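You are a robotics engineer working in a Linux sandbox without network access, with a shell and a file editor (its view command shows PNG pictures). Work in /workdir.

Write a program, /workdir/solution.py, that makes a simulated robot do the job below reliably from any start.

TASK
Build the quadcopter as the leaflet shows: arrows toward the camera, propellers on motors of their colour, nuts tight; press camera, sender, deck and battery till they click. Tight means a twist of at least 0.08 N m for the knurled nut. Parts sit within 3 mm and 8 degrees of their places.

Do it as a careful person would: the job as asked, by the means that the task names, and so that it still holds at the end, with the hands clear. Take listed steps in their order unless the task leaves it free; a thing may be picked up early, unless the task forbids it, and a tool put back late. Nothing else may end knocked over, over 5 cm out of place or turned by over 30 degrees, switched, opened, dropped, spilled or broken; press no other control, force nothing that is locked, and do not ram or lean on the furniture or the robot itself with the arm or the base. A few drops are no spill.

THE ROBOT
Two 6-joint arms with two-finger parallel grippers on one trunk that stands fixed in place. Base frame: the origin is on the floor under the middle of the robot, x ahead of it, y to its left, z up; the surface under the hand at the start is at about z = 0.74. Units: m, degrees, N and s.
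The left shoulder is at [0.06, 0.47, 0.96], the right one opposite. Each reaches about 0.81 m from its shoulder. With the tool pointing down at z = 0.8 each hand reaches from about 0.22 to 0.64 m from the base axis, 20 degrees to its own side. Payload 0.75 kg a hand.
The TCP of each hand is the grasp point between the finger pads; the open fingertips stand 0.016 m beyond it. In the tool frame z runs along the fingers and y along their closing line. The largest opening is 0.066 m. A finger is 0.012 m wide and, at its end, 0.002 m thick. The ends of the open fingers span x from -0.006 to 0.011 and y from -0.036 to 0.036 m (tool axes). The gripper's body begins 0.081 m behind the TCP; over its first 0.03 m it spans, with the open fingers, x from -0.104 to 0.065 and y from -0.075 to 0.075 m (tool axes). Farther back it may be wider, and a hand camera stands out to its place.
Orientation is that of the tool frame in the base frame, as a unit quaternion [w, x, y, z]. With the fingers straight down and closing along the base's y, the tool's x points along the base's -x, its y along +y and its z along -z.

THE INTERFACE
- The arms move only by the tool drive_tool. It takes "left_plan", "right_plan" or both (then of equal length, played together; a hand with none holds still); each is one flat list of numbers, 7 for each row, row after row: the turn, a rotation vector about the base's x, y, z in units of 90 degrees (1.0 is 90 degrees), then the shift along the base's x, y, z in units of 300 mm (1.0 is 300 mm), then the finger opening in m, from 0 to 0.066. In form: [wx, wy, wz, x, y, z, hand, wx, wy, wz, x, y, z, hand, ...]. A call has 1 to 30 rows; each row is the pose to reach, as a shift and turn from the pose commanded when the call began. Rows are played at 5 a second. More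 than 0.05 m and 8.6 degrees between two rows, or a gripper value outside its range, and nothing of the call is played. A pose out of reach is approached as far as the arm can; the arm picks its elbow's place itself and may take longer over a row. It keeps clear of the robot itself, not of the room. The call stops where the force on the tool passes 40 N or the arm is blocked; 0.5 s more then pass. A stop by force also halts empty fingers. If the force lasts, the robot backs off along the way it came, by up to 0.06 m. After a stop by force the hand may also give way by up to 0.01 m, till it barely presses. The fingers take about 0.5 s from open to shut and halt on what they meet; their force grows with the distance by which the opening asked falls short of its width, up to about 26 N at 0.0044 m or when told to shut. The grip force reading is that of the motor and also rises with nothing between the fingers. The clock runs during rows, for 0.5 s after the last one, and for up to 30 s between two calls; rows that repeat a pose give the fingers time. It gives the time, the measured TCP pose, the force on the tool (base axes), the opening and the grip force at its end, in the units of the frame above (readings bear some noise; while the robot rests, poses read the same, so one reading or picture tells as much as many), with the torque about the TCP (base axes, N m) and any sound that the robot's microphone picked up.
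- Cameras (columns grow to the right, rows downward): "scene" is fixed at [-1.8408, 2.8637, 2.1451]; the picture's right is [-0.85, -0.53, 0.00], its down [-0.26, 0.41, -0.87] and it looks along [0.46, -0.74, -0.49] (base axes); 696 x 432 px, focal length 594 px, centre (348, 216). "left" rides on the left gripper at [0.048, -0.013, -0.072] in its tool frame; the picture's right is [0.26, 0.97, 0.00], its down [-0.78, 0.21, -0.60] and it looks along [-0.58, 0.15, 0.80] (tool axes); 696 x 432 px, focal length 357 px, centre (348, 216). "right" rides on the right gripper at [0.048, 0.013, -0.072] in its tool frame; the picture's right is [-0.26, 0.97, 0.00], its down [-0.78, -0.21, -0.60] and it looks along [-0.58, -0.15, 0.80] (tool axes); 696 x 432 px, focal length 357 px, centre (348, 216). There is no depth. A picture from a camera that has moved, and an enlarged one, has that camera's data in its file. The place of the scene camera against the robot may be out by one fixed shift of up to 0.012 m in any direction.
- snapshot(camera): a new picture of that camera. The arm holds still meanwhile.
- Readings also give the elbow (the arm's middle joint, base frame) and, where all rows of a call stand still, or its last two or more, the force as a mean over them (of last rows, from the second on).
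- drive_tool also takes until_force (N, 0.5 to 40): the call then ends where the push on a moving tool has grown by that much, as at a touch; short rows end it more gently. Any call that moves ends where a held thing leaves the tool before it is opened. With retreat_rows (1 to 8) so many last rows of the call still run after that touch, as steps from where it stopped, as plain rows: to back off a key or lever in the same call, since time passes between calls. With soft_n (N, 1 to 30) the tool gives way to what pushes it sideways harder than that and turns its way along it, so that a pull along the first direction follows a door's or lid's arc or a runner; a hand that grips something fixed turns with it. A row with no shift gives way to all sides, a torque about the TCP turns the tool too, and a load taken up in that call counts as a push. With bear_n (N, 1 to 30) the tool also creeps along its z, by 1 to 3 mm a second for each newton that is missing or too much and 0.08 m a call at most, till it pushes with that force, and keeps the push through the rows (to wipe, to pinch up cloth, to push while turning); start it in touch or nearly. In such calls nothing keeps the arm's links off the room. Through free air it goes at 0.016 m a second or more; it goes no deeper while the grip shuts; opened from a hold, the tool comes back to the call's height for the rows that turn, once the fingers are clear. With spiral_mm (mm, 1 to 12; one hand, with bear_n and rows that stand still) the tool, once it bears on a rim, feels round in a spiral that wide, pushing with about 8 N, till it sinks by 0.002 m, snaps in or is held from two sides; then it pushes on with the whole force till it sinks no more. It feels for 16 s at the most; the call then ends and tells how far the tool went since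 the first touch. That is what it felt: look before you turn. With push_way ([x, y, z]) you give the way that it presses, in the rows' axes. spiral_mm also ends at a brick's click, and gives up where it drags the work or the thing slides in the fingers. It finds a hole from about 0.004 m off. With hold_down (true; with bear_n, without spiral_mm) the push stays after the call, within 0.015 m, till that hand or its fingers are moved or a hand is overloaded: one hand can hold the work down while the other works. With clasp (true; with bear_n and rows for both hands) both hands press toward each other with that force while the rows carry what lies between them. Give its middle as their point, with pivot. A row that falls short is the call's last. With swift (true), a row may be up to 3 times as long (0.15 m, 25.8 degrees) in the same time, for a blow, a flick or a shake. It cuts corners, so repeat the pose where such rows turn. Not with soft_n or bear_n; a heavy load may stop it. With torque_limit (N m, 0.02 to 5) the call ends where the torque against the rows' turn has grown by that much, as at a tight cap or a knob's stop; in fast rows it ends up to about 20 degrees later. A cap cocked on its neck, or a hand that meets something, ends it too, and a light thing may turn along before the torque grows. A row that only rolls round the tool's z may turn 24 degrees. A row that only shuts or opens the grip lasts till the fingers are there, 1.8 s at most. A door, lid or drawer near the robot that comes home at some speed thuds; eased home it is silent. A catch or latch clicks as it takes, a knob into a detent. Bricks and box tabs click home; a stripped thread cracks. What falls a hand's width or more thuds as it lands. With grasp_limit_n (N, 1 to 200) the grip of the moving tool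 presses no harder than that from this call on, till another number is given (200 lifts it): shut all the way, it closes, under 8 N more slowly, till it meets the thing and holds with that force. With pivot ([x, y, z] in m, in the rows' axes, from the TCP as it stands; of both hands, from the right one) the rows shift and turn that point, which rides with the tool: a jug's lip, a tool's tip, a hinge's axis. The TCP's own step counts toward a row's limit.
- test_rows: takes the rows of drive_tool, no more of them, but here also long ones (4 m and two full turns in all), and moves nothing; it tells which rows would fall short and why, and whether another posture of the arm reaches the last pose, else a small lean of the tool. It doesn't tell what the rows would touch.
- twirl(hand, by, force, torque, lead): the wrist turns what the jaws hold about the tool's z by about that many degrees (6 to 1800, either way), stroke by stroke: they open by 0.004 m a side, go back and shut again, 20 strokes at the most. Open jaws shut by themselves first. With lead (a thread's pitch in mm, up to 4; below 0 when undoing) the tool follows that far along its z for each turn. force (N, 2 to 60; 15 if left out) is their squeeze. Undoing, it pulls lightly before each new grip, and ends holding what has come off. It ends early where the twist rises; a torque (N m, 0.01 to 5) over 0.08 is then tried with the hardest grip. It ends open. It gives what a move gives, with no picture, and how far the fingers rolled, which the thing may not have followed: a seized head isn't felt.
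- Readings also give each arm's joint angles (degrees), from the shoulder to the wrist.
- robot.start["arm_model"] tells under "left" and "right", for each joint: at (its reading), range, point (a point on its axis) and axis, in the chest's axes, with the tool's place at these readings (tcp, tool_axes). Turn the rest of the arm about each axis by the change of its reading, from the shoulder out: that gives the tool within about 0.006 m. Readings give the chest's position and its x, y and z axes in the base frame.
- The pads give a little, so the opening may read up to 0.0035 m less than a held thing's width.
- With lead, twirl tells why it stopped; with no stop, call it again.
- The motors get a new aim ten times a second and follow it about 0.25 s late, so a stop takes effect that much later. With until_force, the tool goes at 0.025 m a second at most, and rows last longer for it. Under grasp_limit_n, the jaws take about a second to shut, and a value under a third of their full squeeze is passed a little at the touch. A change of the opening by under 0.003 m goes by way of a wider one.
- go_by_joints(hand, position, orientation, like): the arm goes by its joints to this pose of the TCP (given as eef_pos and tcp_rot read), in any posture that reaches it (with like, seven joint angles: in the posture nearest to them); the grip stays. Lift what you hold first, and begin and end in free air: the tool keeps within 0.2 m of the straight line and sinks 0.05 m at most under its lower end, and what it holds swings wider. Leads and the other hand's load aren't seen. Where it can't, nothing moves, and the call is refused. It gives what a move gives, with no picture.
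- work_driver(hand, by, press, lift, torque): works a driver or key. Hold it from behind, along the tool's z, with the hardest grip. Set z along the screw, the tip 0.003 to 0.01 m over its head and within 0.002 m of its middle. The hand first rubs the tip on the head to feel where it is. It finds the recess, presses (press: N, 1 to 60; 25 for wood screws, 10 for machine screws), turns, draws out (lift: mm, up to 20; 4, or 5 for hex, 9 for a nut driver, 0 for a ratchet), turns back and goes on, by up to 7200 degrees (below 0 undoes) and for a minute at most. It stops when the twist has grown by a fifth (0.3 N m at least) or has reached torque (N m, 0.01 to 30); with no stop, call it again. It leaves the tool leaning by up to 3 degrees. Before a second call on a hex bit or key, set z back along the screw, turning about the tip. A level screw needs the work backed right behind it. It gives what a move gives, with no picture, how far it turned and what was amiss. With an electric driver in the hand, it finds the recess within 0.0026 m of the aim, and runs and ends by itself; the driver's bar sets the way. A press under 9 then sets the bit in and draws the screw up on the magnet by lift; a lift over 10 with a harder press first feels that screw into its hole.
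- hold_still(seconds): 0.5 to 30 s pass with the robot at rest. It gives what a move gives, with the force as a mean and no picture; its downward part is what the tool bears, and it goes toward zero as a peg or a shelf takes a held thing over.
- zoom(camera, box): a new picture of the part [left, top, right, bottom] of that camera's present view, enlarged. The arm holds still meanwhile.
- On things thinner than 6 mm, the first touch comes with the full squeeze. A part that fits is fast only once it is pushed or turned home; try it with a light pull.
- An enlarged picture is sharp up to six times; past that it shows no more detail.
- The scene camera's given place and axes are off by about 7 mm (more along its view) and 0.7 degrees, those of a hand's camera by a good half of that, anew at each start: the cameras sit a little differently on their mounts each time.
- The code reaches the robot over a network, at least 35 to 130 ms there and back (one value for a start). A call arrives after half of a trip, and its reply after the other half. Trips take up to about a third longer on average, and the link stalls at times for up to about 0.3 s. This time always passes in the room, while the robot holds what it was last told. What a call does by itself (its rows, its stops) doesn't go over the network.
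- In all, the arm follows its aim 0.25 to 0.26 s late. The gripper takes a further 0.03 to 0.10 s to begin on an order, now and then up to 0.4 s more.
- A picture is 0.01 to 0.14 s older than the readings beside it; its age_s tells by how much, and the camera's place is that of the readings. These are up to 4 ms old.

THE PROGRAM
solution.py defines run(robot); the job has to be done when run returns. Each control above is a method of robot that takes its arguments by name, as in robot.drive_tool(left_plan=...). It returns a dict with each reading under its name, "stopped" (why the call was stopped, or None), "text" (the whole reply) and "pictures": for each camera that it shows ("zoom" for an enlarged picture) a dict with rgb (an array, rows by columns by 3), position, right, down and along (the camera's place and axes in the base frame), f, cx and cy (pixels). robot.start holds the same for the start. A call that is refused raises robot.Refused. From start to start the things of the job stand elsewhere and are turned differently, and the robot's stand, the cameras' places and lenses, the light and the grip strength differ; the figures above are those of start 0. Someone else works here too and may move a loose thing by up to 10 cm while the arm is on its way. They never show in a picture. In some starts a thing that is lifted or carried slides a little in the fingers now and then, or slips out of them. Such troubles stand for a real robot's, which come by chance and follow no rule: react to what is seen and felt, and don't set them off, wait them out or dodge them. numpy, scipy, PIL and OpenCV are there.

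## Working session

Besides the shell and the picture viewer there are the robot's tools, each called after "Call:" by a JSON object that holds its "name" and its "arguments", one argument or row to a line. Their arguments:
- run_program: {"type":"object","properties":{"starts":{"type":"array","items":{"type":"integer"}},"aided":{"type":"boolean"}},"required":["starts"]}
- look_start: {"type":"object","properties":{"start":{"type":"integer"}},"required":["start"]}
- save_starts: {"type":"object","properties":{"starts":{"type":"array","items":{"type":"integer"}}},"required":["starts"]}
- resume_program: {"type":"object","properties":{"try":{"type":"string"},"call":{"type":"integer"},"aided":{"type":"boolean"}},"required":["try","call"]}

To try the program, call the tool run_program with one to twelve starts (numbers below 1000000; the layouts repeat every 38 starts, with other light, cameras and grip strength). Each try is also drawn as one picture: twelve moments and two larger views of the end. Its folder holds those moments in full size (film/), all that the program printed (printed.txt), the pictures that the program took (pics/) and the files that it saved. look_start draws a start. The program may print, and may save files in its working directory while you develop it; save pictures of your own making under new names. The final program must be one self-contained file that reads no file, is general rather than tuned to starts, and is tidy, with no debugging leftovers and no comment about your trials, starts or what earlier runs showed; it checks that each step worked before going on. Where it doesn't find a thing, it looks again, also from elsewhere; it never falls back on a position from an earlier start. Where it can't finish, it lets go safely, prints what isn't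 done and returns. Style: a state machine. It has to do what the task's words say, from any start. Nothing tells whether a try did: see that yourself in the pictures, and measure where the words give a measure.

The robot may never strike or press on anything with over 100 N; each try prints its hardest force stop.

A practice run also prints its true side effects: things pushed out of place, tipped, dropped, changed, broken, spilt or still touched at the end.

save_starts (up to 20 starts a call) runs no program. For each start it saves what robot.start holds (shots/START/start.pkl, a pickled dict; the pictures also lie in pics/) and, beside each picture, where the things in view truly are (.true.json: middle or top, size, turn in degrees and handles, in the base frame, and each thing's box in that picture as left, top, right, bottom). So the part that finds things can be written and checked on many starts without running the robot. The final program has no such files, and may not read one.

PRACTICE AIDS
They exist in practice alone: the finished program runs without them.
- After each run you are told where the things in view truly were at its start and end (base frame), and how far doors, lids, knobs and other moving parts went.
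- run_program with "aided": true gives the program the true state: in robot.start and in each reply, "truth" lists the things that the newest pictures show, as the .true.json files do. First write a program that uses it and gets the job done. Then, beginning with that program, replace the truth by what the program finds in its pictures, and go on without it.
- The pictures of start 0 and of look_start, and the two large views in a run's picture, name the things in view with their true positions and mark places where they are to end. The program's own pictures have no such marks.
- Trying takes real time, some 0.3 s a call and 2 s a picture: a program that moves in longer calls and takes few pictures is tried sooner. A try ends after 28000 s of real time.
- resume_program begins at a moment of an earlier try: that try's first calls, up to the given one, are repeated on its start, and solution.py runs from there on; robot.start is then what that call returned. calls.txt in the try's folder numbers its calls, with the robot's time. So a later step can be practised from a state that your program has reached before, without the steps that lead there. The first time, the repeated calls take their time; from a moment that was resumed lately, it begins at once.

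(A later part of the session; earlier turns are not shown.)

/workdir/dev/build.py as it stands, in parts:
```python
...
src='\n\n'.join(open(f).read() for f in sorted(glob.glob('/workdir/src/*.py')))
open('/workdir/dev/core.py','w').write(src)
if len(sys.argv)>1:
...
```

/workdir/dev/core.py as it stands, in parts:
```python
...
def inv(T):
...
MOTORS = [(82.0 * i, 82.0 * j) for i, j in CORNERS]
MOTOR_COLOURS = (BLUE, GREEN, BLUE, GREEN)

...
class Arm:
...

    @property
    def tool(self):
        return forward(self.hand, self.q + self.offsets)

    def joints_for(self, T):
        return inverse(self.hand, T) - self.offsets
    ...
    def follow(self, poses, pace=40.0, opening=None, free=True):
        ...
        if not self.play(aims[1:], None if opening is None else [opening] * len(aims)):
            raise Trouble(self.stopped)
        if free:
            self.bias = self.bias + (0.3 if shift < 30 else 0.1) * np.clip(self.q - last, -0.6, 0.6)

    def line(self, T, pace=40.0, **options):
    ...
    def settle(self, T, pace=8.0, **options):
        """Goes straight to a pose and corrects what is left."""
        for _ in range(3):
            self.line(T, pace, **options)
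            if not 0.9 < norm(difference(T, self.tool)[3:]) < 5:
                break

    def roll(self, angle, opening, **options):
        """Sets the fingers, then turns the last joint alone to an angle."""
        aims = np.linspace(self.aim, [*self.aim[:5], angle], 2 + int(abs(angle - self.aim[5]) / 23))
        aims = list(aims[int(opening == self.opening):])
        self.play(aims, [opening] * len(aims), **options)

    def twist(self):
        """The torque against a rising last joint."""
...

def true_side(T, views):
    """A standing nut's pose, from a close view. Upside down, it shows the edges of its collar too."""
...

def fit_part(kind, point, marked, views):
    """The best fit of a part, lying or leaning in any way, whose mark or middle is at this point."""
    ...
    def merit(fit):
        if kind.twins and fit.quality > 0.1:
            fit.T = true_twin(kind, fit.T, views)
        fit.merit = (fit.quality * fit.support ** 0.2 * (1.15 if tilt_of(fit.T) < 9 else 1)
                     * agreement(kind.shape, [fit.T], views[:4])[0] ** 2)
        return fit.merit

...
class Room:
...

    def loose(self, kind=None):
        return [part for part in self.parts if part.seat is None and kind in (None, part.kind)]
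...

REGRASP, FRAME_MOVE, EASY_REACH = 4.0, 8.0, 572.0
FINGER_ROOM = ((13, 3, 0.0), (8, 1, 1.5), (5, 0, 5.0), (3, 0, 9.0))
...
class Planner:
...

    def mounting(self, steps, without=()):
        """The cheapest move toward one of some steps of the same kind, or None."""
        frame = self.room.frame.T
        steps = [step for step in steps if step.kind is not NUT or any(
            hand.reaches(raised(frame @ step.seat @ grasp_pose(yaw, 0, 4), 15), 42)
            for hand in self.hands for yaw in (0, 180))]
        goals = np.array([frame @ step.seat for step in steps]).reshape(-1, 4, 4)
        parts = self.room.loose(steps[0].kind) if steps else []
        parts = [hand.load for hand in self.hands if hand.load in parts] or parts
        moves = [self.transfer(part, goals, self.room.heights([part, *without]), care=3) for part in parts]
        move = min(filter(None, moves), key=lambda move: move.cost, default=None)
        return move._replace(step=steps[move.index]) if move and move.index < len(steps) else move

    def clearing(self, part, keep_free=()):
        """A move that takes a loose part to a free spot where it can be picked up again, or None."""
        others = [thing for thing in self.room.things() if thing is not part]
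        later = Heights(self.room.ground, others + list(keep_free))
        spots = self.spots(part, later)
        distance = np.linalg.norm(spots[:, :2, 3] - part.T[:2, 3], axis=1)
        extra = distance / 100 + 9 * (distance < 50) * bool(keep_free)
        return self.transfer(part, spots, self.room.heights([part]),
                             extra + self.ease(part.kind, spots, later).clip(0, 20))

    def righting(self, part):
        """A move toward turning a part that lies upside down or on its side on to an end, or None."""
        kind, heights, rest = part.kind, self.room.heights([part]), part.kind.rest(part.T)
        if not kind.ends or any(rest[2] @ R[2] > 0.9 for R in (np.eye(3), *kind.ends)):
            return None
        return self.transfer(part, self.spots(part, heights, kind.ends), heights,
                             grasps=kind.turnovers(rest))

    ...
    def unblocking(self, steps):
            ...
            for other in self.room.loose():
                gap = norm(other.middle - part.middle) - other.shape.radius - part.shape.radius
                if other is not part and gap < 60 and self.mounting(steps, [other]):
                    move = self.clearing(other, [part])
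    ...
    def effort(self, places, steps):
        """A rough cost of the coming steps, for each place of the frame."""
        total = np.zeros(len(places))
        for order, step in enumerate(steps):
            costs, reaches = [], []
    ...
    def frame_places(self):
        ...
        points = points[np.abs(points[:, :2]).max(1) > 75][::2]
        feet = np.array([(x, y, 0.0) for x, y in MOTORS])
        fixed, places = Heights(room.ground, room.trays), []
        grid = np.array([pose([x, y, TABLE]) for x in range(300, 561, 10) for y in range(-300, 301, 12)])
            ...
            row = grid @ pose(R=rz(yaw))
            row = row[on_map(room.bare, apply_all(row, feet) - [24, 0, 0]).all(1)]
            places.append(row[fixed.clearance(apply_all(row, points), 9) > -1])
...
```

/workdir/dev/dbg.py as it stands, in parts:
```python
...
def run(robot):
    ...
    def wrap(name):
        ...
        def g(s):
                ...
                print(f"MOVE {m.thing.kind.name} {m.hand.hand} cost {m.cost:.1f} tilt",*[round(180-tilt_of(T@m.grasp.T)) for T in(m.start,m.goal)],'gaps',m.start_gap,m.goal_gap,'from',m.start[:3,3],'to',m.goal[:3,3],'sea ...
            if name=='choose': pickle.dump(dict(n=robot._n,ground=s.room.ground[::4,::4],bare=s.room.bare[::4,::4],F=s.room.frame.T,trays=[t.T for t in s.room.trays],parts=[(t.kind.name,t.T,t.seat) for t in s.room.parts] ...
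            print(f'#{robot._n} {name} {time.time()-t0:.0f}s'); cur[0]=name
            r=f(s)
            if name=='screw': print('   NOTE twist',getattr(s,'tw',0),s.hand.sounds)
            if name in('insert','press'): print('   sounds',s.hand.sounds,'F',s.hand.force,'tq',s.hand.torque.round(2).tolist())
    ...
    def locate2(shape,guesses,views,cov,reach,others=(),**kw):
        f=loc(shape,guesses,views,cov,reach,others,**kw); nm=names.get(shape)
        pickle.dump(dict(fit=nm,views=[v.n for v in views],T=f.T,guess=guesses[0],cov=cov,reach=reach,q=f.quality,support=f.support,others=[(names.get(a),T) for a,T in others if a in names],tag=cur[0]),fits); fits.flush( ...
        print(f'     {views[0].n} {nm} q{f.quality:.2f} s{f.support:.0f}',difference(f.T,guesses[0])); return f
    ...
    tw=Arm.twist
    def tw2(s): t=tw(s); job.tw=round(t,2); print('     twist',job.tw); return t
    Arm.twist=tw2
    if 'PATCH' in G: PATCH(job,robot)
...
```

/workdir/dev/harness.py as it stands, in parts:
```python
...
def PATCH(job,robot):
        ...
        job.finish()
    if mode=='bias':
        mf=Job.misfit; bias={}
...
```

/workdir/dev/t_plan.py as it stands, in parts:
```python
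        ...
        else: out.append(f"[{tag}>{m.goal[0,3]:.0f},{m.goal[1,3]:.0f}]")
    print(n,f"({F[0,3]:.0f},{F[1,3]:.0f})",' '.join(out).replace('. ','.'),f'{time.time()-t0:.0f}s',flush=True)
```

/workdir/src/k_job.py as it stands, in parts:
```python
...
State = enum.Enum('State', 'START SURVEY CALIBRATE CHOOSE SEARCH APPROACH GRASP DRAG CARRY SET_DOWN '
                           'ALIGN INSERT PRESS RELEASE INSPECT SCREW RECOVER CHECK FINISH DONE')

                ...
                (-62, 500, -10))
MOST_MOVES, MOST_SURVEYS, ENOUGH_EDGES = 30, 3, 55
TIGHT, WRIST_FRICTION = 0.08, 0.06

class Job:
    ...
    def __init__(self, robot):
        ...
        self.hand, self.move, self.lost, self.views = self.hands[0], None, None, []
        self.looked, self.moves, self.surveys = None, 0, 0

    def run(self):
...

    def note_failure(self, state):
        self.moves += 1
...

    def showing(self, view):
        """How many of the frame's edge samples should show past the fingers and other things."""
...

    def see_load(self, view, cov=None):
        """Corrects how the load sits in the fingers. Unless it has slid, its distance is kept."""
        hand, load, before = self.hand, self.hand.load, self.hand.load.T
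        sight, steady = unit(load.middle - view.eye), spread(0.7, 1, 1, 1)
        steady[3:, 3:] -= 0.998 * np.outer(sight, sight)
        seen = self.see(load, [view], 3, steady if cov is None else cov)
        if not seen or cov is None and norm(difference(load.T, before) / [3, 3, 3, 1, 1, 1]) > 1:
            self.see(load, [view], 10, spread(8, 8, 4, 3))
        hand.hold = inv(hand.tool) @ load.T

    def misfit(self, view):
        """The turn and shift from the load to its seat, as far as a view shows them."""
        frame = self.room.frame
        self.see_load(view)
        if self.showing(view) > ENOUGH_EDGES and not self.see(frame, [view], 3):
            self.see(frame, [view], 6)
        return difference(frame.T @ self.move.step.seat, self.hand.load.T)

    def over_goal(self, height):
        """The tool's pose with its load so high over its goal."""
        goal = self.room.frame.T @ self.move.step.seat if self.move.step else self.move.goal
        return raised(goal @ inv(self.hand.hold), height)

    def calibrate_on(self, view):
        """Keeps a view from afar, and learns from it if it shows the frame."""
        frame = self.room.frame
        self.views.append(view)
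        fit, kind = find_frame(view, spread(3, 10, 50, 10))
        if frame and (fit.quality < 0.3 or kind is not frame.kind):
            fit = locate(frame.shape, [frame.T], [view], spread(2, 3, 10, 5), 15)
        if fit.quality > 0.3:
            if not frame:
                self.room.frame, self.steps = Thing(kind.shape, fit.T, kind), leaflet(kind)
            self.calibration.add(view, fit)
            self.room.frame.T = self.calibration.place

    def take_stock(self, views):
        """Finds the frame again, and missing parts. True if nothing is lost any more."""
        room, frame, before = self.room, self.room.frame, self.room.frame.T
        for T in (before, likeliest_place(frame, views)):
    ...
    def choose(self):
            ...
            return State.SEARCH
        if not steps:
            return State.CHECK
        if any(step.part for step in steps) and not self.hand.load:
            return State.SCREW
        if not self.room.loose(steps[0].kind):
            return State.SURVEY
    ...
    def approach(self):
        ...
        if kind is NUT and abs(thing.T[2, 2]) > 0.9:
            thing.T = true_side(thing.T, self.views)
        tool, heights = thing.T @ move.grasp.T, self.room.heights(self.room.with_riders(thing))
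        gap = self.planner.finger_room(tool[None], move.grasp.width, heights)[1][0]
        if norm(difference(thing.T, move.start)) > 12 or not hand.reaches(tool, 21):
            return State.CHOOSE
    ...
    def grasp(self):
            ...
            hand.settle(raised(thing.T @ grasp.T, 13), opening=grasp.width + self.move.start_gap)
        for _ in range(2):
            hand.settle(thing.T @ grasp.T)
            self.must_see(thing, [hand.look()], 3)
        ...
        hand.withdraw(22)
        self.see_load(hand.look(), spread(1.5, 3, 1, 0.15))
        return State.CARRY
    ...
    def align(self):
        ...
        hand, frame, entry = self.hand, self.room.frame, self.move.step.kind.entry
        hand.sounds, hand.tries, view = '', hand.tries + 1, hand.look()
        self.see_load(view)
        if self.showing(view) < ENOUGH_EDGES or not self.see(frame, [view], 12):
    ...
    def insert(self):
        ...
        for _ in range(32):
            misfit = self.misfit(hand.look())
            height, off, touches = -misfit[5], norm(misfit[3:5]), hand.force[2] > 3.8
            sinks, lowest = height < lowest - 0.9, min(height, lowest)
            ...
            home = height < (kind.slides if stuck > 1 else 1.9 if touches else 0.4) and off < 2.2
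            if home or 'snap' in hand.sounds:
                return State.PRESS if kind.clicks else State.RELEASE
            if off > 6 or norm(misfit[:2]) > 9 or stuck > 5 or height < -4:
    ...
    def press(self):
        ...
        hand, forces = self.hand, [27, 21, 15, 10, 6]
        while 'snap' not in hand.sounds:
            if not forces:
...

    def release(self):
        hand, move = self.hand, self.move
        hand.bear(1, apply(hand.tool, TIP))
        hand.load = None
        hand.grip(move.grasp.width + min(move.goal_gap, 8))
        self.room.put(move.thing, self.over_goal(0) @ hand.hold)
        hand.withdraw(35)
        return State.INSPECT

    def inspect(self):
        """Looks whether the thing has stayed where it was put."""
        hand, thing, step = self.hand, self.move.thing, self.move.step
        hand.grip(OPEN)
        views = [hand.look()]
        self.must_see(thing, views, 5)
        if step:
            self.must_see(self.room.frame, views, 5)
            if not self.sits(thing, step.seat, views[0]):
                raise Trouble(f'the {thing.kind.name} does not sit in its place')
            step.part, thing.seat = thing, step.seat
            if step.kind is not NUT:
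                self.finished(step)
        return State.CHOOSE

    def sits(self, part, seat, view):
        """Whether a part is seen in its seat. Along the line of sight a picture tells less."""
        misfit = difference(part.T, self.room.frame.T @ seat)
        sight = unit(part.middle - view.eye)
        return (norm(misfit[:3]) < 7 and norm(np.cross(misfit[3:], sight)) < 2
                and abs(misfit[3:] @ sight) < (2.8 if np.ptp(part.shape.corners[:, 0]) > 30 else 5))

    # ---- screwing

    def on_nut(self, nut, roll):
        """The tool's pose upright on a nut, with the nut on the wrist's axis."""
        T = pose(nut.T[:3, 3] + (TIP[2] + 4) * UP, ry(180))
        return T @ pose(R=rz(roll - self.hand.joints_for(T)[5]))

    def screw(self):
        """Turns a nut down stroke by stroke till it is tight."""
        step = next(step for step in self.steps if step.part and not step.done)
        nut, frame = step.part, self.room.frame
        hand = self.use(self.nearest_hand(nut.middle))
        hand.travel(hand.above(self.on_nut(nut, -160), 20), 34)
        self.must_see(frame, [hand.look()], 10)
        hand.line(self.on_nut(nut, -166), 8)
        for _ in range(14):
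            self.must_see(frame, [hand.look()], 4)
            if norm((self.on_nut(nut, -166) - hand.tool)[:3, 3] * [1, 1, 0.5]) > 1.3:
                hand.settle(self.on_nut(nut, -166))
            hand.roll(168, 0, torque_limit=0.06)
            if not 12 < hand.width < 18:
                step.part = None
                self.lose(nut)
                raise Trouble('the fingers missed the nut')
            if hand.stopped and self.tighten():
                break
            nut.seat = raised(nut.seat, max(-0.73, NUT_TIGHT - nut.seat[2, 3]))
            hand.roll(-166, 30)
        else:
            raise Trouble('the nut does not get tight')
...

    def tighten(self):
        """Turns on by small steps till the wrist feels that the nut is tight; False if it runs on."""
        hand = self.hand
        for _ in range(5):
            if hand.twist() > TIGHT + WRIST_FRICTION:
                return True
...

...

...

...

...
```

```bash
cd /workdir/dev; cat > /tmp/e1.py <<'EOF'
import sys; sys.path.insert(0,'/workdir/dev')
from ed import *
fn('f_','true_side','''
def knurled(T, views):
    """Whether knurls show where a nut that stood like this would have its smooth top."""
    top = apply(T, NUT.shape.middle) + [rz(angle) @ [5.3, 0, 6] for angle in range(0, 360, 20)]
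    shades = np.float32([view.at(view.project(top)[0])[:, 2] for view in views])
    roughness = np.abs(shades - np.roll(shades, 1, 1)).mean(1) / (shades.mean(1) + 20)
    return abs(T[2, 2]) > 0.9 and np.median(roughness) > 0.085


def true_side(T, views):
    """The pose of a nut that seems to stand. Upside down, it shows the edges of its collar too."""
    if knurled(T, views):
        lying = [pose(apply(T, NUT.shape.middle) + 2.3 * UP - R @ NUT.shape.middle, R)
                 for R in NUT.turns(rx(90), 12)]
        return locate(NUT.shape, lying, views, spread(0.5, 10, 4, 0.5), 6).T
    poses = sorted([T, T @ pose(NUT.height * UP, rx(180))], key=tilt_of)
    upright, flipped = (refine(NUT.shape, T, views, T, spread(0.5, 5, 3, 0.7)).support for T in poses)
    return poses[int(flipped > 1.15 * upright)]
''')
sub('f_','''            fit.T = true_twin(kind, fit.T, views)
        fit.merit''','''            fit.T = true_twin(kind, fit.T, views)
        if kind is NUT and fit.quality > 0.1 and knurled(fit.T, views[:4]):
            fit.quality *= 0.7
        fit.merit''')

# ---- arm
sub('e_','''            raise Trouble(self.stopped)
        if free:''','''            raise Trouble(self.stopped)
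        if norm(poses[-1][:3, 3] - self.tool[:3, 3]) > 9 and self.pressed:
            raise Trouble('something is in the way of the hand')
        if free:''')
sub('e_','''    def joints_for(self, T):''','''    @property
    def pressed(self):
        return norm(self.force) > 10

    def joints_for(self, T):''')
sub('e_',"self.tool)[3:]) < 5:","self.tool)[3:]) < 8:")
fn('e_','roll','''
    def roll(self, angle, opening, pace=23, **options):
        """Sets the fingers, then turns the last joint alone to an angle, at pace degrees a row."""
        aims = np.linspace(self.aim, [*self.aim[:5], angle], 2 + int(abs(angle - self.aim[5]) / pace))
        aims = list(aims[int(opening == self.opening):])
        self.play(aims, [opening] * len(aims), **options)
''')

# ---- planner
fn('i_','mounting','''
    def mounting(self, steps, without=()):
        """The cheapest move toward one of some steps of the same kind, or None.
        A part in a hand comes first, then one that has been left at a seat."""
        room, kind = self.room, steps[0].kind
        steps = [step for step in steps if kind is not NUT or any(
            hand.reaches(raised(room.frame.T @ step.seat @ grasp_pose(yaw, 0, 4), 15), 42)
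            for hand in self.hands for yaw in (0, 180))]
        goals = np.array([room.frame.T @ step.seat for step in steps]).reshape(-1, 4, 4)
        takes = {part: np.array([part.distance(apply(goal, kind.shape.middle)) < 3 for goal in goals])
                 for part in room.loose() if part not in without}
        parts = room.loose(kind) if steps else []
        parts = ([hand.load for hand in self.hands if hand.load in parts]
                 or [part for part in parts if takes[part].any()] or parts)
        moves = [self.transfer(part, goals, room.heights([part, *without]),
                               np.where(sum(takes.values()) > takes[part], np.inf, 0), care=3) for part in parts]
        move = min(filter(None, moves), key=lambda move: move.cost, default=None)
        return move._replace(step=steps[move.index]) if move and move.index < len(steps) else move

    def straightening(self, blade):
        """A move that swings a mounted propeller back toward its place, or None."""
        room, angle = self.room, np.clip(-yaw_of(blade.seat), -30, 30)
        lane = np.array([blade.T @ pose(R=rz(angle * part)) for part in (0, 0.5, 1)])
        cost, gap, _ = self.ways(np.eye(4)[None], BLADE_HOLDS, lane, room.heights([blade]))
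        total = cost.sum(0)
        hand, hold = np.unravel_index(total.argmin(), total.shape)
        move = Move(total.min(), blade, self.hands[hand], BLADE_HOLDS[hold], blade.T,
                    gap[0, hand, hold], lane[2], gap[2, hand, hold], 0, True)
        return move if np.isfinite(move.cost) else None
''')
sub('i_','''        parts = room.loose(kind) if steps else []
        parts = ([''','''        parts = [part for part in takes if part.kind is kind and steps]
        parts = ([''')
sub('i_','''                gap = norm(other.middle - part.middle) - other.shape.radius - part.shape.radius
                if other is not part and gap < 60 and''','''                gap = min(norm(other.middle - near.middle) - near.shape.radius for near in (part, self.room.frame))
                if other is not part and gap < 60 + other.shape.radius and''')
sub('i_','''        total = np.zeros(len(places))
''','''        edge = self.room.from_edge(apply_all(places, FEET)).min(1)
        total = 4 * ramp(edge, 45, 15) + 12 * (edge < 12)
''')
sub('i_','''        feet = np.array([(x, y, 0.0) for x, y in MOTORS])
''','')
sub('i_','apply_all(row, feet)','apply_all(row, FEET)')
sub('c_','''MOTOR_COLOURS = (BLUE''','''FEET = np.array([(x, y, 0) for x, y in MOTORS])
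MOTOR_COLOURS = (BLUE''')
sub('i_','''        """A rough cost of the coming steps, for each place of the frame."""''','''        """A rough cost of the coming steps and of the table's near edge, for each place of the frame."""''')
EOF
python /tmp/e1.py; python build.py; cat ../src/b_solids.py | sed -n 60,153p
```

```text
        x, y, _ = apply(self.back, eye)
        half = np.arccos(min(1.0, self.radius / (np.hypot(x, y) + 1e-9)))
        count = int(self.height + 0.37)
        rows = [self.samples]
        for angle in np.arctan2(y, x) + np.array([-half, half]):
            foot = apply(self.T, [self.radius * np.cos(angle), self.radius * np.sin(angle), 0])
            P = foot + np.outer((np.arange(count) + 0.5) * self.height / max(count, 1),
                                self.T[:3, 2])
            rows.append(np.stack([P, P * 0 + self.T[:3, 2], unit(eye - P), unit(P - eye)], 1))
        return np.concatenate(rows)

    def hit(self, eye, rays):
        e, d = apply(self.back, eye), rays @ self.T[:3, :3] + 1e-12
        a, b = d[:, 0] ** 2 + d[:, 1] ** 2, d[:, :2] @ e[:2]
        square = b * b - a * (e[:2] @ e[:2] - self.radius ** 2)
        root = np.sqrt(np.maximum(square, 0))
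        lids = np.sort([-e[2] / d[:, 2], (self.height - e[2]) / d[:, 2]], axis=0)
        near, far = np.maximum((-b - root) / a, lids[0]), np.minimum((-b + root) / a, lids[1])
        normal = np.where((near > lids[0])[:, None],
                          (e + near[:, None] * d) * [1, 1, 0] / self.radius,
                          -np.sign(d[:, 2:]) * UP)
        return (np.where((square > 0) & (near < far) & (far > 0), near, np.inf),
                normal @ self.T[:3, :3].T)

    def distance(self, points):
        p = apply(self.back, points)
        return np.maximum(np.hypot(p[:, 0], p[:, 1]) - self.radius,
                          np.maximum(-p[:, 2], p[:, 2] - self.height))


def prism(outline, low, high, material, traced=True, T=np.eye(4)):
    return Hull(apply(T, [[x, y, z] for z in (low, high) for x, y in outline]), material, traced)


def box(x, y, half_x, half_y, low, high, material, traced=True, T=np.eye(4)):
    outline = [(x + i * half_x, y + j * half_y) for i, j in ((-1, -1), (1, -1), (1, 1), (-1, 1))]
    return prism(outline, low, high, material, traced, T)


def rod(x, y, radius, low, high, material, traced=True, T=np.eye(4)):
    return Round(T @ pose([x, y, low]), radius, high - low, material, traced)


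def hole(x, y, radius, z):
    return rod(x, y, radius, z - 0.02, z + 0.02, HOLE)


def arrow(tip, neck, tail, head, stem, z):
    return [prism([(0, tip), (head, neck), (-head, neck)], z - 0.5, z + 0.02, WHITE),
            box(0, (neck + tail) / 2, stem, (tail - neck) / 2, z - 0.5, z + 0.02, WHITE)]


class Shape:
    """A rigid set of solids."""

    def __init__(self, solids):
        self.solids = solids
        self.corners = np.concatenate([s.corners for s in solids])
        self.middle = (self.corners.min(0) + self.corners.max(0)) / 2
        self.radius = np.linalg.norm(self.corners - self.middle, axis=1).max()
        self.middles = np.array([(s.corners.min(0) + s.corners.max(0)) / 2 for s in solids])
        self.radii = np.array([np.linalg.norm(s.corners - m, axis=1).max() + 0.1
                               for s, m in zip(solids, self.middles)])

    def points(self):
        """Points along the edges, some millimetres apart."""
        points = np.concatenate([self.corners] + [s.samples[:, 0] for s in self.solids])
        points = points[np.argsort(points[:, 2], kind='stable')]
        return points[np.unique(points // 7, axis=0, return_index=True)[1]]

    def distance(self, points):
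        return np.min([solid.distance(points) for solid in self.solids], axis=0)

    def edges(self, eye):
        """All edge samples, and the solid that each belongs to."""
        parts = [(s.edges(eye), i) for i, s in enumerate(self.solids) if s.traced]
        return (np.concatenate([e for e, _ in parts]),
                np.concatenate([np.full(len(e), i) for e, i in parts]))

    def cast(self, T, eye, rays):
        """Depth, solid, material and normal of the first hit of each ray, with the shape at T."""
        eye, rays = apply(inv(T), eye), rays @ T[:3, :3]
        depth, solid = np.full(len(rays), np.inf), np.full(len(rays), -1)
        normal = np.zeros((len(rays), 3))
        toward = self.middles - eye
        near = (toward ** 2).sum(1) - (unit(rays) @ toward.T) ** 2 < self.radii ** 2
        for i in np.flatnonzero(near.any(0)):
            which = np.flatnonzero(near[:, i])
            d, n = self.solids[i].hit(eye, rays[which])
            nearer = d < depth[which]
            which = which[nearer]
            depth[which], solid[which], normal[which] = d[nearer], i, n[nearer]
        return depth, solid, np.array([s.material for s in self.solids] + [ANY])[solid], normal
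```

```bash
cd /workdir/dev; cat > /tmp/e2.py <<'EOF'
import sys; sys.path.insert(0,'/workdir/dev')
from ed import *
sub('f_','fit.quality *= 0.7','fit.quality *= 0.65')
sub('i_','''np.array([part.distance(apply(goal, kind.shape.middle)) < 3 for goal in goals])''','''np.array([Thing(kind.shape, goal).distance(part.middle) < 4.5 for goal in goals])''')
sub('k_','''\'ALIGN INSERT PRESS RELEASE INSPECT SCREW RECOVER CHECK FINISH DONE')''','''\'ALIGN INSERT PRESS RELEASE INSPECT STRAIGHTEN SCREW TIGHTEN '
                           'RECOVER CHECK FINISH DONE')''')
sub('k_','''MOST_MOVES, MOST_SURVEYS, ENOUGH_EDGES = 30, 3, 55
TIGHT, WRIST_FRICTION = 0.08, 0.06''','''MOST_MOVES, MOST_SURVEYS, MOST_SWINGS, ENOUGH_EDGES = 30, 3, 6, 55
TIGHT, WRIST_FRICTION, STROKE = 0.08, 0.04, 332''')
sub('k_','''        self.looked, self.moves, self.surveys = None, 0, 0
''','''        self.looked, self.moves, self.surveys, self.blind, self.swung = None, 0, 0, 0, []
''')
sub('k_','''    def note_failure(self, state):''','''    def fitted(self, part, step):
        step.part = part
        self.room.mount(part, step.seat)
        if step.kind is not NUT:
            self.finished(step)

    def clicked(self):
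        return bool(self.move and self.move.step and self.move.step.kind.clicks) and 'snap' in self.hand.sounds

    def loose_nut(self):
        return next((step for step in self.steps if step.part and not step.done), None)

    def crooked_blade(self):
        return next((blade for blade in self.room.blades()
                     if abs(yaw_of(blade.seat)) > 4 and self.swung.count(blade) < MOST_SWINGS), None)

    def note_failure(self, state):''')
sub('k_','''    def showing(self, view):''','''    # ---- looking closely

    def showing(self, view):''')
fn('k_','see','''
    def see(self, thing, views, reach, cov=None, least=0.22):
        """Corrects a thing's pose from close views, the newest first. Gives the quality, 0 if it isn't there."""
        kind, T = thing.kind, thing.T
        if cov is None:
            T, cov = self.room.expected(thing, reach, views[0])
        turns = [0]
        if reach > 6 and (kind.period or abs(T[2, 2]) < 0.9):
            turns += [-1, 1, -2, 2, -3, 3] if thing is self.room.frame else [-3, 3]
        fit = locate(thing.shape, [nudged(T, [0, 0, k * reach / 7.5, 0, 0, 0]) for k in turns], views, cov,
                     reach, self.room.around(thing))
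        if reach > 4 and len(views) == 1:
            least = max(least, 0.25, kind.quality)
        if fit.quality < least or fit.support < 12 or kind is NUT and agreement(NUT.shape, [fit.T], views)[0] < 0.6:
            return 0
        if not kind.period:
            fit.T[:3, :3] = swing(T[:3, 2], fit.T[:3, 2]) @ T[:3, :3]
        self.room.put(thing, fit.T)
        return fit.quality
''')
fn('k_','see_load','''
    def see_load(self, view, cov=None):
        """Corrects how the load sits in the fingers. Unless it has slid, its distance is kept."""
        hand, load, before = self.hand, self.hand.load, self.hand.load.T
        sight, steady = unit(load.middle - view.eye), spread(0.7, 1, 1, 1)
        steady[3:, 3:] -= 0.998 * np.outer(sight, sight)
        quality = self.see(load, [view], 3, steady if cov is None else cov)
        slid = cov is None and norm(difference(load.T, before) / [3, 3, 3, 1, 1, 1]) > 1
        if slid or quality < 0.35:
            self.see(load, [view], 10, spread(8, 8, 4, 3), quality + (-0.02 if slid else 0.08))
        hand.hold = inv(hand.tool) @ load.T

    def see_blades(self, view):
        """Corrects how the mounted propellers are turned, from a view that has just shown the frame."""
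        for blade in self.room.blades():
            T = inv(self.room.frame.T) @ true_turn(blade.shape, blade.T, view, self.room.around(blade))
            self.room.mount(blade, pose(blade.seat[:3, 3], rz(wrapped(2 * yaw_of(T)) / 2)))

    def see_assembly(self, reach):
        view = self.hand.look()
        self.must_see(self.room.frame, [view], reach)
        self.see_blades(view)
        return view

    def sits(self, part, seat, view):
        """Whether a part is seen in its seat. Along the line of sight a picture tells less."""
        misfit = min((difference(T, self.room.frame.T @ seat) for T in part.T @ part.kind.symmetries), key=norm)
        sight = unit(part.middle - view.eye)
        return (norm(misfit[:3]) < 7 and norm(np.cross(misfit[3:], sight)) < 2
                and abs(misfit[3:] @ sight) < (2.8 if np.ptp(part.shape.corners[:, 0]) > 30 else 5))

    def adopt(self, part, view):
        """Takes a part as fitted if it is seen in an open seat and doesn't have to click."""
        for step in self.steps:
            if step.kind is part.kind and not (step.part or step.kind.clicks) and self.sits(part, step.seat, view):
                self.fitted(part, step)
                return True
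        return False
''')
s=open('/workdir/src/k_job.py').read(); i=s.rindex('    def sits('); j=s.index('    # ---- screwing'); open('/workdir/src/k_job.py','w').write(s[:i]+s[j:])
fn('k_','misfit','''
    def misfit(self, view):
        """The turn and shift from the load to its seat, as far as a view shows them."""
        frame = self.room.frame
        self.see_load(view)
        if self.showing(view) > ENOUGH_EDGES:
            self.blind = 0 if self.see(frame, [view], 3) or self.see(frame, [view], 7) else self.blind + 1
        if self.blind > 3:
            raise Trouble('the frame is not where it was')
        return difference(frame.T @ self.move.step.seat, self.hand.load.T)
''')
sub('k_','''        if not steps:
            return State.CHECK
        if any(step.part for step in steps) and not self.hand.load:
            return State.SCREW
''','''        if self.crooked_blade() and not self.hand.load:
            return State.STRAIGHTEN
        if self.loose_nut() and not self.hand.load:
            return State.SCREW
        if not steps:
            return State.CHECK
''')
sub('k_','''            thing.T = true_side(thing.T, self.views)
''','''            thing.T = true_side(thing.T, self.views)
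        if self.adopt(thing, self.views[0]):
            return State.CHOOSE
''')
sub('k_','''        for _ in range(2):
            hand.settle(thing.T @ grasp.T)''','''        for _ in range(3):
            hand.settle(thing.T @ grasp.T)''')
sub('k_','spread(1.5, 3, 1, 0.15)','spread(1.5, 3, 1, 0.5)')
sub('k_','''        hand.sounds, hand.tries, view = '', hand.tries + 1, hand.look()
''','''        hand.sounds, hand.tries, self.blind = '', hand.tries + 1, 0
        view = hand.look()
''')
sub('k_','''            misfit = self.misfit(hand.look())
            height, off,''','''            view = hand.look()
            misfit = self.misfit(view)
            height, off,''')
sub('k_','''            if home or 'snap' in hand.sounds:
''','''            if kind is NUT:
                home &= norm(np.cross(misfit[3:], unit(hand.load.middle - view.eye))) < 1.1 + 0.2 * stuck
            if home or self.clicked():
''')
sub('k_','''        while 'snap' not in hand.sounds:''','''        while not self.clicked():''')
fn('k_','release','''
    def release(self):
        hand, move = self.hand, self.move
        self.room.put(move.thing, self.over_goal(0) @ hand.hold)
        if self.clicked():
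            self.fitted(move.thing, move.step)
        hand.load, hand.sounds = None, ''
        hand.bear(1, apply(hand.tool, TIP))
        hand.grip(move.grasp.width + min(move.goal_gap, 8))
        hand.withdraw(35)
        return State.INSPECT
''')
fn('k_','inspect','''
    def inspect(self):
        """Looks whether the thing has stayed where it was put."""
        thing, step = self.move.thing, self.move.step
        self.hand.grip(OPEN)
        view = self.see_assembly(5) if step else self.hand.look()
        if thing.seat is None:
            self.must_see(thing, [view], 5)
            if step and not self.adopt(thing, view):
                raise Trouble(f'the {thing.kind.name} does not sit in its place')
        return State.CHOOSE

    def straighten(self):
        """Swings a propeller back toward its place, with one blade loose between the fingers."""
        blade = self.crooked_blade()
        self.swung.append(blade)
        move = self.planner.straightening(blade)
        if not move:
            return State.CHOOSE
        hand, grasp = self.use(move.hand), move.grasp
        hand.travel(hand.above(blade.T @ grasp.T, 25), OPEN)
        self.see_assembly(10)
        hand.line(raised(blade.T @ grasp.T, 12), 8, opening=grasp.width + move.start_gap)
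        hand.settle(blade.T @ grasp.T)
        self.see_assembly(4)
        hand.grip(grasp.width + 1.5)
        for _ in range(3):
            self.room.mount(blade, blade.seat @ pose(R=rz(np.clip(-yaw_of(blade.seat), -SWING / 3, SWING / 3))))
            hand.settle(blade.T @ grasp.T, 3)
        hand.grip(grasp.width + move.goal_gap)
        hand.withdraw(35)
        hand.grip(OPEN)
        self.see_assembly(5)
        for step in self.steps:
            step.done &= step.kind is not NUT or norm((step.seat - blade.seat)[:2, 3]) > 1
        return State.CHOOSE
''')
fn('k_','on_nut','''
    def on_nut(self, nut, aside=0.0):
        """The tool's pose at the start of a stroke, with the nut so far from the wrist's axis."""
        T = pose(nut.T[:3, 3] + (TIP[2] + 4) * UP, ry(180))
        return T @ pose(R=rz(-STROKE / 2 - self.hand.joints_for(T)[5])) @ pose(-aside * rz(35)[:, 0])

    def take_nut(self, nut, aside):
        hand = self.hand
        hand.roll(-STROKE / 2, 30)
        self.must_see(self.room.frame, [hand.look()], 4)
        if norm((self.on_nut(nut, aside) - hand.tool)[:3, 3] * [1, 1, 0.5]) > 1.1:
            hand.settle(self.on_nut(nut, aside))

    def turn_nut(self, nut, angle, **options):
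        hand, start = self.hand, self.hand.q[5]
        hand.roll(hand.aim[5] + angle, 0, **options)
        if not 12 < hand.width < 18:
            raise Trouble('the fingers lost the nut')
        nut.seat = raised(nut.seat, max(THREAD * (start - hand.q[5]) / 360, NUT_TIGHT - nut.seat[2, 3]))
''')
fn('k_','screw','''
    def screw(self):
        """Runs a nut down in long strokes till it is nearly on the propeller."""
        step = self.loose_nut()
        nut, hand = step.part, self.use(self.nearest_hand(step.part.middle))
        hand.travel(hand.above(self.on_nut(nut), 25), OPEN)
        if not self.see(nut, [self.see_assembly(10)], 5):
            step.part = None
            self.lose(nut)
            raise Trouble('the nut has come off')
        if self.crooked_blade():
            return State.STRAIGHTEN
        self.room.mount(nut, nut.seat)
        hand.line(self.on_nut(nut), 6, opening=30)
        for _ in range(8):
            left = 360 * (nut.seat[2, 3] - NUT_TIGHT - 0.3) / THREAD
            if left < 30 or hand.stopped:
                break
            self.take_nut(nut, 0)
            self.turn_nut(nut, min(left, STROKE), torque_limit=0.06)
        return State.TIGHTEN
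''')
fn('k_','tighten','''
    def tighten(self):
        """Turns on by small steps, with the nut well within the pads, till the wrist feels it is tight."""
        hand, step = self.hand, self.loose_nut()
        for _ in range(4):
            self.take_nut(step.part, 2)
            twists = [0, 0]
            for _ in range(13):
                self.turn_nut(step.part, 7)
                twists.append(hand.twist())
                if np.mean(twists[-3:]) > TIGHT + WRIST_FRICTION:
                    step.seat = step.part.seat = pose([*step.seat[:2, 3], NUT_TIGHT])
                    self.finished(step)
                    hand.grip(30)
                    hand.withdraw(35)
                    return State.CHOOSE
        raise Trouble('the nut does not get tight')
''')
fn('k_','recover','''
    def recover(self):
        """Gets the working hand back into free air."""
        if self.hand.load and self.clicked():
            return State.RELEASE
        for hand in self.hands:
            if hand.dropped:
                self.lose(hand.load)
                hand.load = None
        hand = self.hand
        if not hand.load:
            hand.grip(hand.width + 8)
        if hand.pressed or hand.clearances([hand.tool], hand.obstacles())[0] < 12:
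            hand.withdraw(15)
        return State.CHOOSE
''')
fn('k_','check','''
    def check(self):
        """Looks the propellers and nuts over from both sides."""
        frame, views = self.room.frame, []
        for hand in self.hands:
            views += [hand.look_from(T) for T in self.use(hand).viewpoints(frame.middle, 230, 2)]
        verdicts = {step: [] for step in self.steps if step.seat[2, 3] >= MOTOR_TOP and not step.kind.clicks}
        for view in views:
            if self.see(frame, [view], 8):
                self.see_blades(view)
                for step, verdict in verdicts.items():
                    if self.see(step.part, [view], 3):
                        verdict.append(self.sits(step.part, step.seat, view))
        if self.crooked_blade():
            return State.CHOOSE
        for step, verdict in verdicts.items():
            step.done = any(verdict) or not verdict
        self.moves = MOST_MOVES
        return State.FINISH
''')
sub('k_','''        """Keeps a view from afar, and''','''        """Keeps a view from afar, and''')
sub('h_','''    def loose(self, kind=None):''','''    def blades(self):
        return [part for part in self.assembly() if part.kind in PROPELLERS.values()]

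    def loose(self, kind=None):''')
sub('i_','REGRASP, FRAME_MOVE, EASY_REACH = 4.0, 8.0, 572.0','REGRASP, FRAME_MOVE, EASY_REACH, SWING = 4.0, 8.0, 572.0, 30.0')
sub('i_','np.clip(-yaw_of(blade.seat), -30, 30)','np.clip(-yaw_of(blade.seat), -SWING, SWING)')
sub('f_','''def fit_part(''','''def true_turn(shape, T, view, others):
    """The pose of a propeller that may have been turned on its shaft; T if the view doesn't tell."""
    for angles in ([0], range(-90, 90, 6)) if view.clear([T[:3, 3]])[0] else ([0],):
        fit = locate(shape, [T @ pose(R=rz(angle)) for angle in angles], [view], spread(0.5, 4, 1, 0.5), 2, others)
        if fit.quality > 0.5 and fit.support > 70:
            return fit.T
    return T


def fit_part(''')
EOF
python /tmp/e2.py; python build.py; cat > t_turn.py <<'EOF'
"""prop yaw by true_turn in logged views, from the right and from wrong guesses"""
from rp import *
import time
for d in sys.argv[1:]:
    r=Run(d); F=r.kinds['frame']; FD=Shape(F.shape.solids+deck_solids(39)); out={}; last=None; t0=time.time(); n=0
    for f in r.fits:
        if f['fit']!='frame' or f['reach']<5 or f['tag'] not in('screw','check','inspect') or f['views'][0]==last: continue
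        last=f['views'][0]; st=r.state(last); M=[(r.kinds[k],s) for k,T,s in st['parts'] if s is not None]
        if not any('prop' in k.name for k,_ in M): continue
        v=r.view(last); g=locate(FD,[f['T']],[v],f['cov'],4,[(k.shape,f['T']@s) for k,s in M if k is not DECK]); n+=1
        if g.quality<.33: continue
        for k,s in M:
            if 'prop' not in k.name: continue
            oth=[(FD,g.T)]+[(a.shape,g.T@b) for a,b in M if b is not s and a is not DECK]; res=[]
            for wrong in (0,37):
                T0=g.T@s@pose(R=rz(wrong)); T=true_turn(k.shape,T0,v,oth); res.append(None if T is T0 else wrapped(2*yaw_of(inv(g.T)@T))/2)
            if res!=[None,None]: out.setdefault(tuple(s[:2,3]),[]).append(f['tag'][0]+('-' if res[0] is None else f'{res[0]:.0f}')+('?' if res[1] is None else '' if res[0] is not None and abs(res[1]-res[0])<1 else f'({res[1]:.0f}@{last})'))
    print(d,f'{(time.time()-t0)/n:.1f}s/view')
    for k,v in out.items(): print('  ',*map(int,k),' '.join(v))
EOF
(python t_turn.py 023_start3 023_start2 > /tmp/a.txt & python t_turn.py 023_start14 023_start31 023_start7 > /tmp/b.txt; wait); cat /tmp/a.txt /tmp/b.txt | cut -c1-250 | head -40
```

```text
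023_start3 0.9s/view
   82 82 i-1 i-1 i-1 i13 i13 s14 c14 c14 c14 c13 c14 c13 c14 c14 c14 c13 c14 c14 c14 c14 c14 c14 c14 c14 c14 c13 c14 c14
   82 -82 i0 s-0 i-1(-0@746) i-1 c-1 c-1 c-1 c-1 c-1 c-1 c-1 c-1 c-1 c-1 c-1 c-1 c-1 c-1 c-1
   -82 -82 s-0 i0 s-0 i0 c1 c1 c1 c1 c1 c1 c1 c1 c1 c0 c1 c1 c1 c1 c1 c0 c1 c1 c1 c0 c1 c1
   -82 82 i0? s0 i-1 s-1 c-0 c-0 c-0 c1(2@1091) c-0 c1(2@1091) c-0 c-0 c-0 c1(2@1091) c-0 c-0 c-0 c1(2@1091) c-0 c1 c-0 c-0 c-0 c1(2@1091) c-0 c-0
023_start2 1.3s/view
   82 82 i-0 i-1 s-1 i-2 c-1 c-2 c-1 c-1 c-2 c-2 c-2 c-1 c-2 c-2 c-1 c-1 c-2 c-1 c-1 c-2 c-2 c-2 c-2 c-1 c-2 c-1 c-2 c-1 c-2 c-2 c-1 c-2 c-1
   82 -82 i0 s0 i1 c0 c0 c0 c0 c0 c0 c0 c0 c0 c0 c0 c0 c0 c0 c0 c0 c0 c0 c0 c0 c0 c0 c0 c0 c0
   -82 -82 s-0 i-0 s0 i0? c0 c-0 c-0? c0 c-0 c-0 c-0 c0 c-0 c-0 c-0? c0 c-0 c-0? c0 c-0 c-0 c-0 c-0 c0 c-0 c0 c-0 c0 c-0 c-0 c0 c-0 c-0?
   -82 82 i-0 s-0 i-0 c-0 c-0 c-1? c-0 c-0 c-0 c-0 c-0 c-0 c-0 c-1? c-0 c-0 c-1? c-0 c-0 c-0 c-0 c-0 c-0 c-0 c-0 c-0 c-0 c-0 c-0 c-0 c-0 c-1?
023_start14 0.7s/view
   -82 -82 i-0 i-0 s-0 i-1? i-1
   82 82 i1? i0 i1 s1
   82 -82 i4 i4 s4 i4?
   -82 82 i0 i0
023_start31 0.6s/view
   -82 -82 i-0 i-2 i-1 i0?
   82 82 i1 i1? i2 s3 i2?
   82 -82 i0 s0 i1? i0
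   -82 82 i-0 i-1? i0 s0
023_start7 1.3s/view
   -82 -82 i-0 i0 s0 c0 c0 c0 c0 c0 c-0 c0 c0 c0 c0 c-0 c0 c0 c-0 c0 c0 c-0 c0 c0 c0 c-0 c0 c0 c0 c-0 c0 c0 c0
   82 82 i0 i0 i0? i0 s-0 i-0 i-0? c-0 c-0 c-0 c-0 c-0 c-0 c-0 c-0 c-0 c-0 c-0 c-0 c-0 c-0 c-0 c-0 c-0 c-0 c-0 c-0 c-0 c-0 c-0 c-0 c-0 c-0 c-0 c-0
   -82 82 i-0 s-0 i0 i0 i0 c-0 c0 c0 c-0 c0 c0 c0 c-0 c0 c-0 c0 c0 c0 c0 c-0 c0 c0 c0 c-0 c0 c0 c-0 c0 c0 c0 c-0 c0 c0
   82 -82 i0 s0 s1 i-0? c0 c0 c-0 c0 c0 c-0 c0 c0 c-0 c0 c-0(1@916) c-0 c0 c-0(1@916) c0 c0 c-0(1@916) c0 c0 c-0 c-0(1@916) c0 c0 c-0 c-0 c0 c0 c-0
```

```bash
cd /workdir/dev; cat > /tmp/e3.py <<'EOF'
import sys; sys.path.insert(0,'/workdir/dev')
from ed import *
fn('e_','roll','''
    def roll(self, angle, opening, **options):
        """Sets the fingers, then turns the last joint alone to an angle."""
        aims = np.linspace(self.aim, [*self.aim[:5], angle], 2 + int(abs(angle - self.aim[5]) / 23))
        aims = list(aims[int(opening == self.opening):])
        self.play(aims, [opening] * len(aims), **options)
''')
s=open('dbg.py').read()
s=s.replace("nm=names.get(shape)\n","names[job.room.frame.shape]='frame'; nm=names.get(shape)\n        if reach==2: return f\n")
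s=s.replace("if name=='screw': print('   NOTE twist',getattr(s,'tw',0),s.hand.sounds)","if name=='tighten': print('   NOTE twist',*TW,s.hand.sounds); TW.clear()")
s=s.replace("    def tw2(s): t=tw(s); job.tw=round(t,2); print('     twist',job.tw); return t\n","""    TW=[]
    def tw2(s): t=tw(s); TW.append(f'{100*t:.0f}'+f'(w{s.width:.1f})'*int(abs(s.width-14.8)>.5)); return t
    sb=Job.see_blades
    def sb2(s,v):
        sb(s,v)
        if s.room.blades(): print('   blades',*[f'{yaw_of(b.seat):.1f}' for b in s.room.blades()])
    Job.see_blades=sb2
""")
s=s.replace("F=s.room.frame.T,trays","edge=s.room.edge,F=s.room.frame.T,trays")
open('dbg.py','w').write(s)
s=open('harness.py').read()
s=s.replace("    if mode=='bias':","""    if mode=='nuts':
        cal,fin,chk=Job.calibrate,Job.finished,Job.check; late=[]; tested=[]
        def calibrate(s):
            r=cal(s)
            for st in s.steps: st.done=st.kind is not NUT and 'prop' not in st.kind.name
            for st,a in zip([st for st in s.steps if 'prop' in st.kind.name],arg): st.seat=st.seat@pose(R=rz(a))
            return r
        def read(h,n):
            o=[h.twist()]
            for _ in range(n-1): h.play([h.aim]); o.append(h.twist())
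            return np.array(o)
        def finished(s,st):
            fin(s,st); h=s.hand
            if 'prop' in st.kind.name and abs(yaw_of(st.seat))>1:
                if abs(yaw_of(st.seat))<20: s.swung+=[st.part]*MOST_SWINGS; late.append(1)
                st.seat=pose(st.seat[:3,3])
            if st.kind is NUT and len(tested)<3:
                tested.append(1); tw=Arm.twist; Arm.twist=lambda s:-s.torque@s.tool[:3,2]
                a=read(h,5); b=[]
                for _ in range(4): h.read(robot.hold_still(seconds=2)); b.append(h.twist())
                print('   NOTE hold',*(100*a).round().astype(int),'|',*(100*np.array(b)).round().astype(int))
                h.grip(30); s.must_see(s.room.frame,[h.look()],4); h.settle(s.on_nut(st.part,2)@pose(R=rz(50))); h.grip(0); o=[]; q0=h.q[5]
                for k in range(12): h.roll(h.aim[5]-(1.2 if k<8 else 4),0); t=read(h,4).mean(); o.append(f'{h.q[5]-q0:.0f}:{100*t:.0f}')
                print('   NOTE undo',*o); Arm.twist=tw
        def check(s):
            if late: s.swung=[]; late.clear()
            return chk(s)
        Job.calibrate,Job.finished,Job.check=calibrate,finished,check
    elif mode=='bias':""")
open('harness.py','w').write(s)
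EOF
python /tmp/e3.py; python build.py; sed -i 's/room.ground,room.bare=d\[.ground.\],d\[.bare.\]/&; room.edge=(100+np.median(room.bare[:,500:1000].argmax(0)),0)/' t_plan.py; sed -i 's/f"({F\[0,3\]:.0f},{F\[1,3\]:.0f})"/f"({F[0,3]:.0f},{F[1,3]:.0f} e{room.from_edge(apply(F,FEET)).min():.0f})"/' t_plan.py; (timeout 550 python t_plan.py 29 3 0 2 7 14 > /tmp/a.txt 2>&1 & timeout 550 python t_plan.py 31 32 4 16 33 > /tmp/b.txt 2>&1; wait); cat /tmp/a.txt /tmp/b.txt | cut -c1-330 | head -30; cat sm.py
```

```text
29 (467,13 e118) [frL15>380,-12] ............[blR15>488,0] .....nuR25 [ba~R40>551,-20] [baR30>292,-14] . 16s
3 (536,-110 e145) [caL5>393,24] [frR5>420,-60] [poL0>404,182] poL15? spL15? [flL10>432,14] .....stL20 [stL20>334,-14] .deL21 .[frR0>440,-144] ....[frR0>490,-144] ...[baL0>348,0] . 22s
0 (445,56 e94) .[frL0>390,36] ...seL5? .......[frL0>380,-12] .....[nuR10>390,56] .. 21s
2 (474,-90 e143) [nuR0>362,-224] [caR5>275,-18] [frR0>360,-36] ............blR25 ....[nuL40>390,224] .. 30s
7 (445,-66 e145) [nuL0>334,28] [frR0>350,-36] ..........[nuR10>250,-98] ......nuR0! [nuR0!>334,14] .. 29s
14 (468,-22 e52) [frL15>430,48] ........[stL40/50!>376,252] ...[frL10>420,-36] ....[frR0>440,-24] ..nuR25 . 25s
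31 (406,-52 e34) [frR0>380,0] ....[seL35/55>404,238] ....stL20 deL14/0! ...[grR0>376,-98] grL20 .nuR0!! [nuR30>390,70] .[nuR35>390,70] .. 24s
32 (558,35 e167) [frL30>430,84] ...........[blR0>418,-56] .[grR0>418,-56] .grR25 .[frL0>440,96] .[nuR0>390,0] .[nuR25>390,0] .. 18s
4 (548,-95 e164) [frR10>410,-60] ..flL26 .seL20 ...[stL1>320,-14] ....[nuR0>404,-266] [frR0>410,-180] ......[baL1>362,0] . 17s
16 (553,-43 e130) [frR20>470,-36] poL20 ...[seL40>348,-126] seR15? ..[stL0>334,0] .stL30 ..[frR5>440,-96] ....[frR0>440,-96] ..nuR25 . 22s
33 (498,-48 e150) [caL0>351,52] [frR10>360,-12] .............grR25 ...nuR20 . 26s
"""sm.py run_dir... [-v]: one line per move; without -v only the unusual ones"""
import sys,re,glob
v='-v' in sys.argv
for a in [x for x in sys.argv[1:] if x[0]!='-']:
  for d in sorted(glob.glob('/workdir/runs/'+a+('' if 'start' in a else '_*'))):
    L=open(d+'/out.txt').read().split('\n'); out=[]; cur=None; last=None
    def new(t,n):
        global cur
        cur=dict(t=t,n=n,ins=0,notes=[],last='',snap=''); out.append(cur)
    new('begin',0); n=0; t=0
    for l in L:
        m=re.match(r'#(\d+) (\w+) (\d+)s',l)
        if m:
            n=int(m[1]); t=m[3]; last=m[2]
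            if m[2] in('screw','check','finish'): new(m[2],n)
            elif m[2] in('search','drag','push') or m[2]=='survey' and n>10: cur['notes'].append(f'{m[2]}#{n}')
        elif l.startswith('MOVE'):
            m=re.match(r'MOVE (.*) (left|right) cost (\S+) tilt (\S+) (\S+) gaps (\S+) (\S+) .* (\w+)$',l)
            new(f'{m[1]} {m[2][0]} {m[8]} t{m[4]}/{m[5]} g{float(m[6]):.0f}/{float(m[7]):.0f}',n)
        elif 'MISFIT' in l: cur['ins']+=1; cur['last']=re.sub(r'\s+',' ',re.search(r'\[.*?\]',l)[0])
        elif l.startswith('   sounds'): cur['snap']=l.split('F')[0][9:].strip()
        elif l.startswith('   NOTE'): cur['last']+=l[7:]
        elif l.startswith('   ') and 'File' not in l or not l: pass
        else: cur['notes'].append(re.sub(r'the |where it was','',l[:80])+f'#{n}')
    print('==',d[14:],f'{n} calls {t}s moves {len(out)}')
    key=lambda c:(c['t'][:8],re.sub(r'[#\d.]+','',str(c['notes']))); prev=[]
    for c in out:
        prev.append(key(c))
        if c['notes'] and prev.count(key(c))>2: continue
        if v or c['notes'] or c['ins']>13: print(f" #{c['n']} {c['t']}",f"n{c['ins']}" if c['ins'] else '',c['last'],c['snap'],' | '.join(c['notes']))
```

```bash
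cd /workdir/dev
python build.py dbg.py harness.py "MODES={40:('nuts',[0,15,0,70]),45:('nuts',[-40,0,-12,0]),46:('nuts',[0,0,10,0]),52:('nuts',[25,0,0,-15])}"
```

```text
(no output)
```

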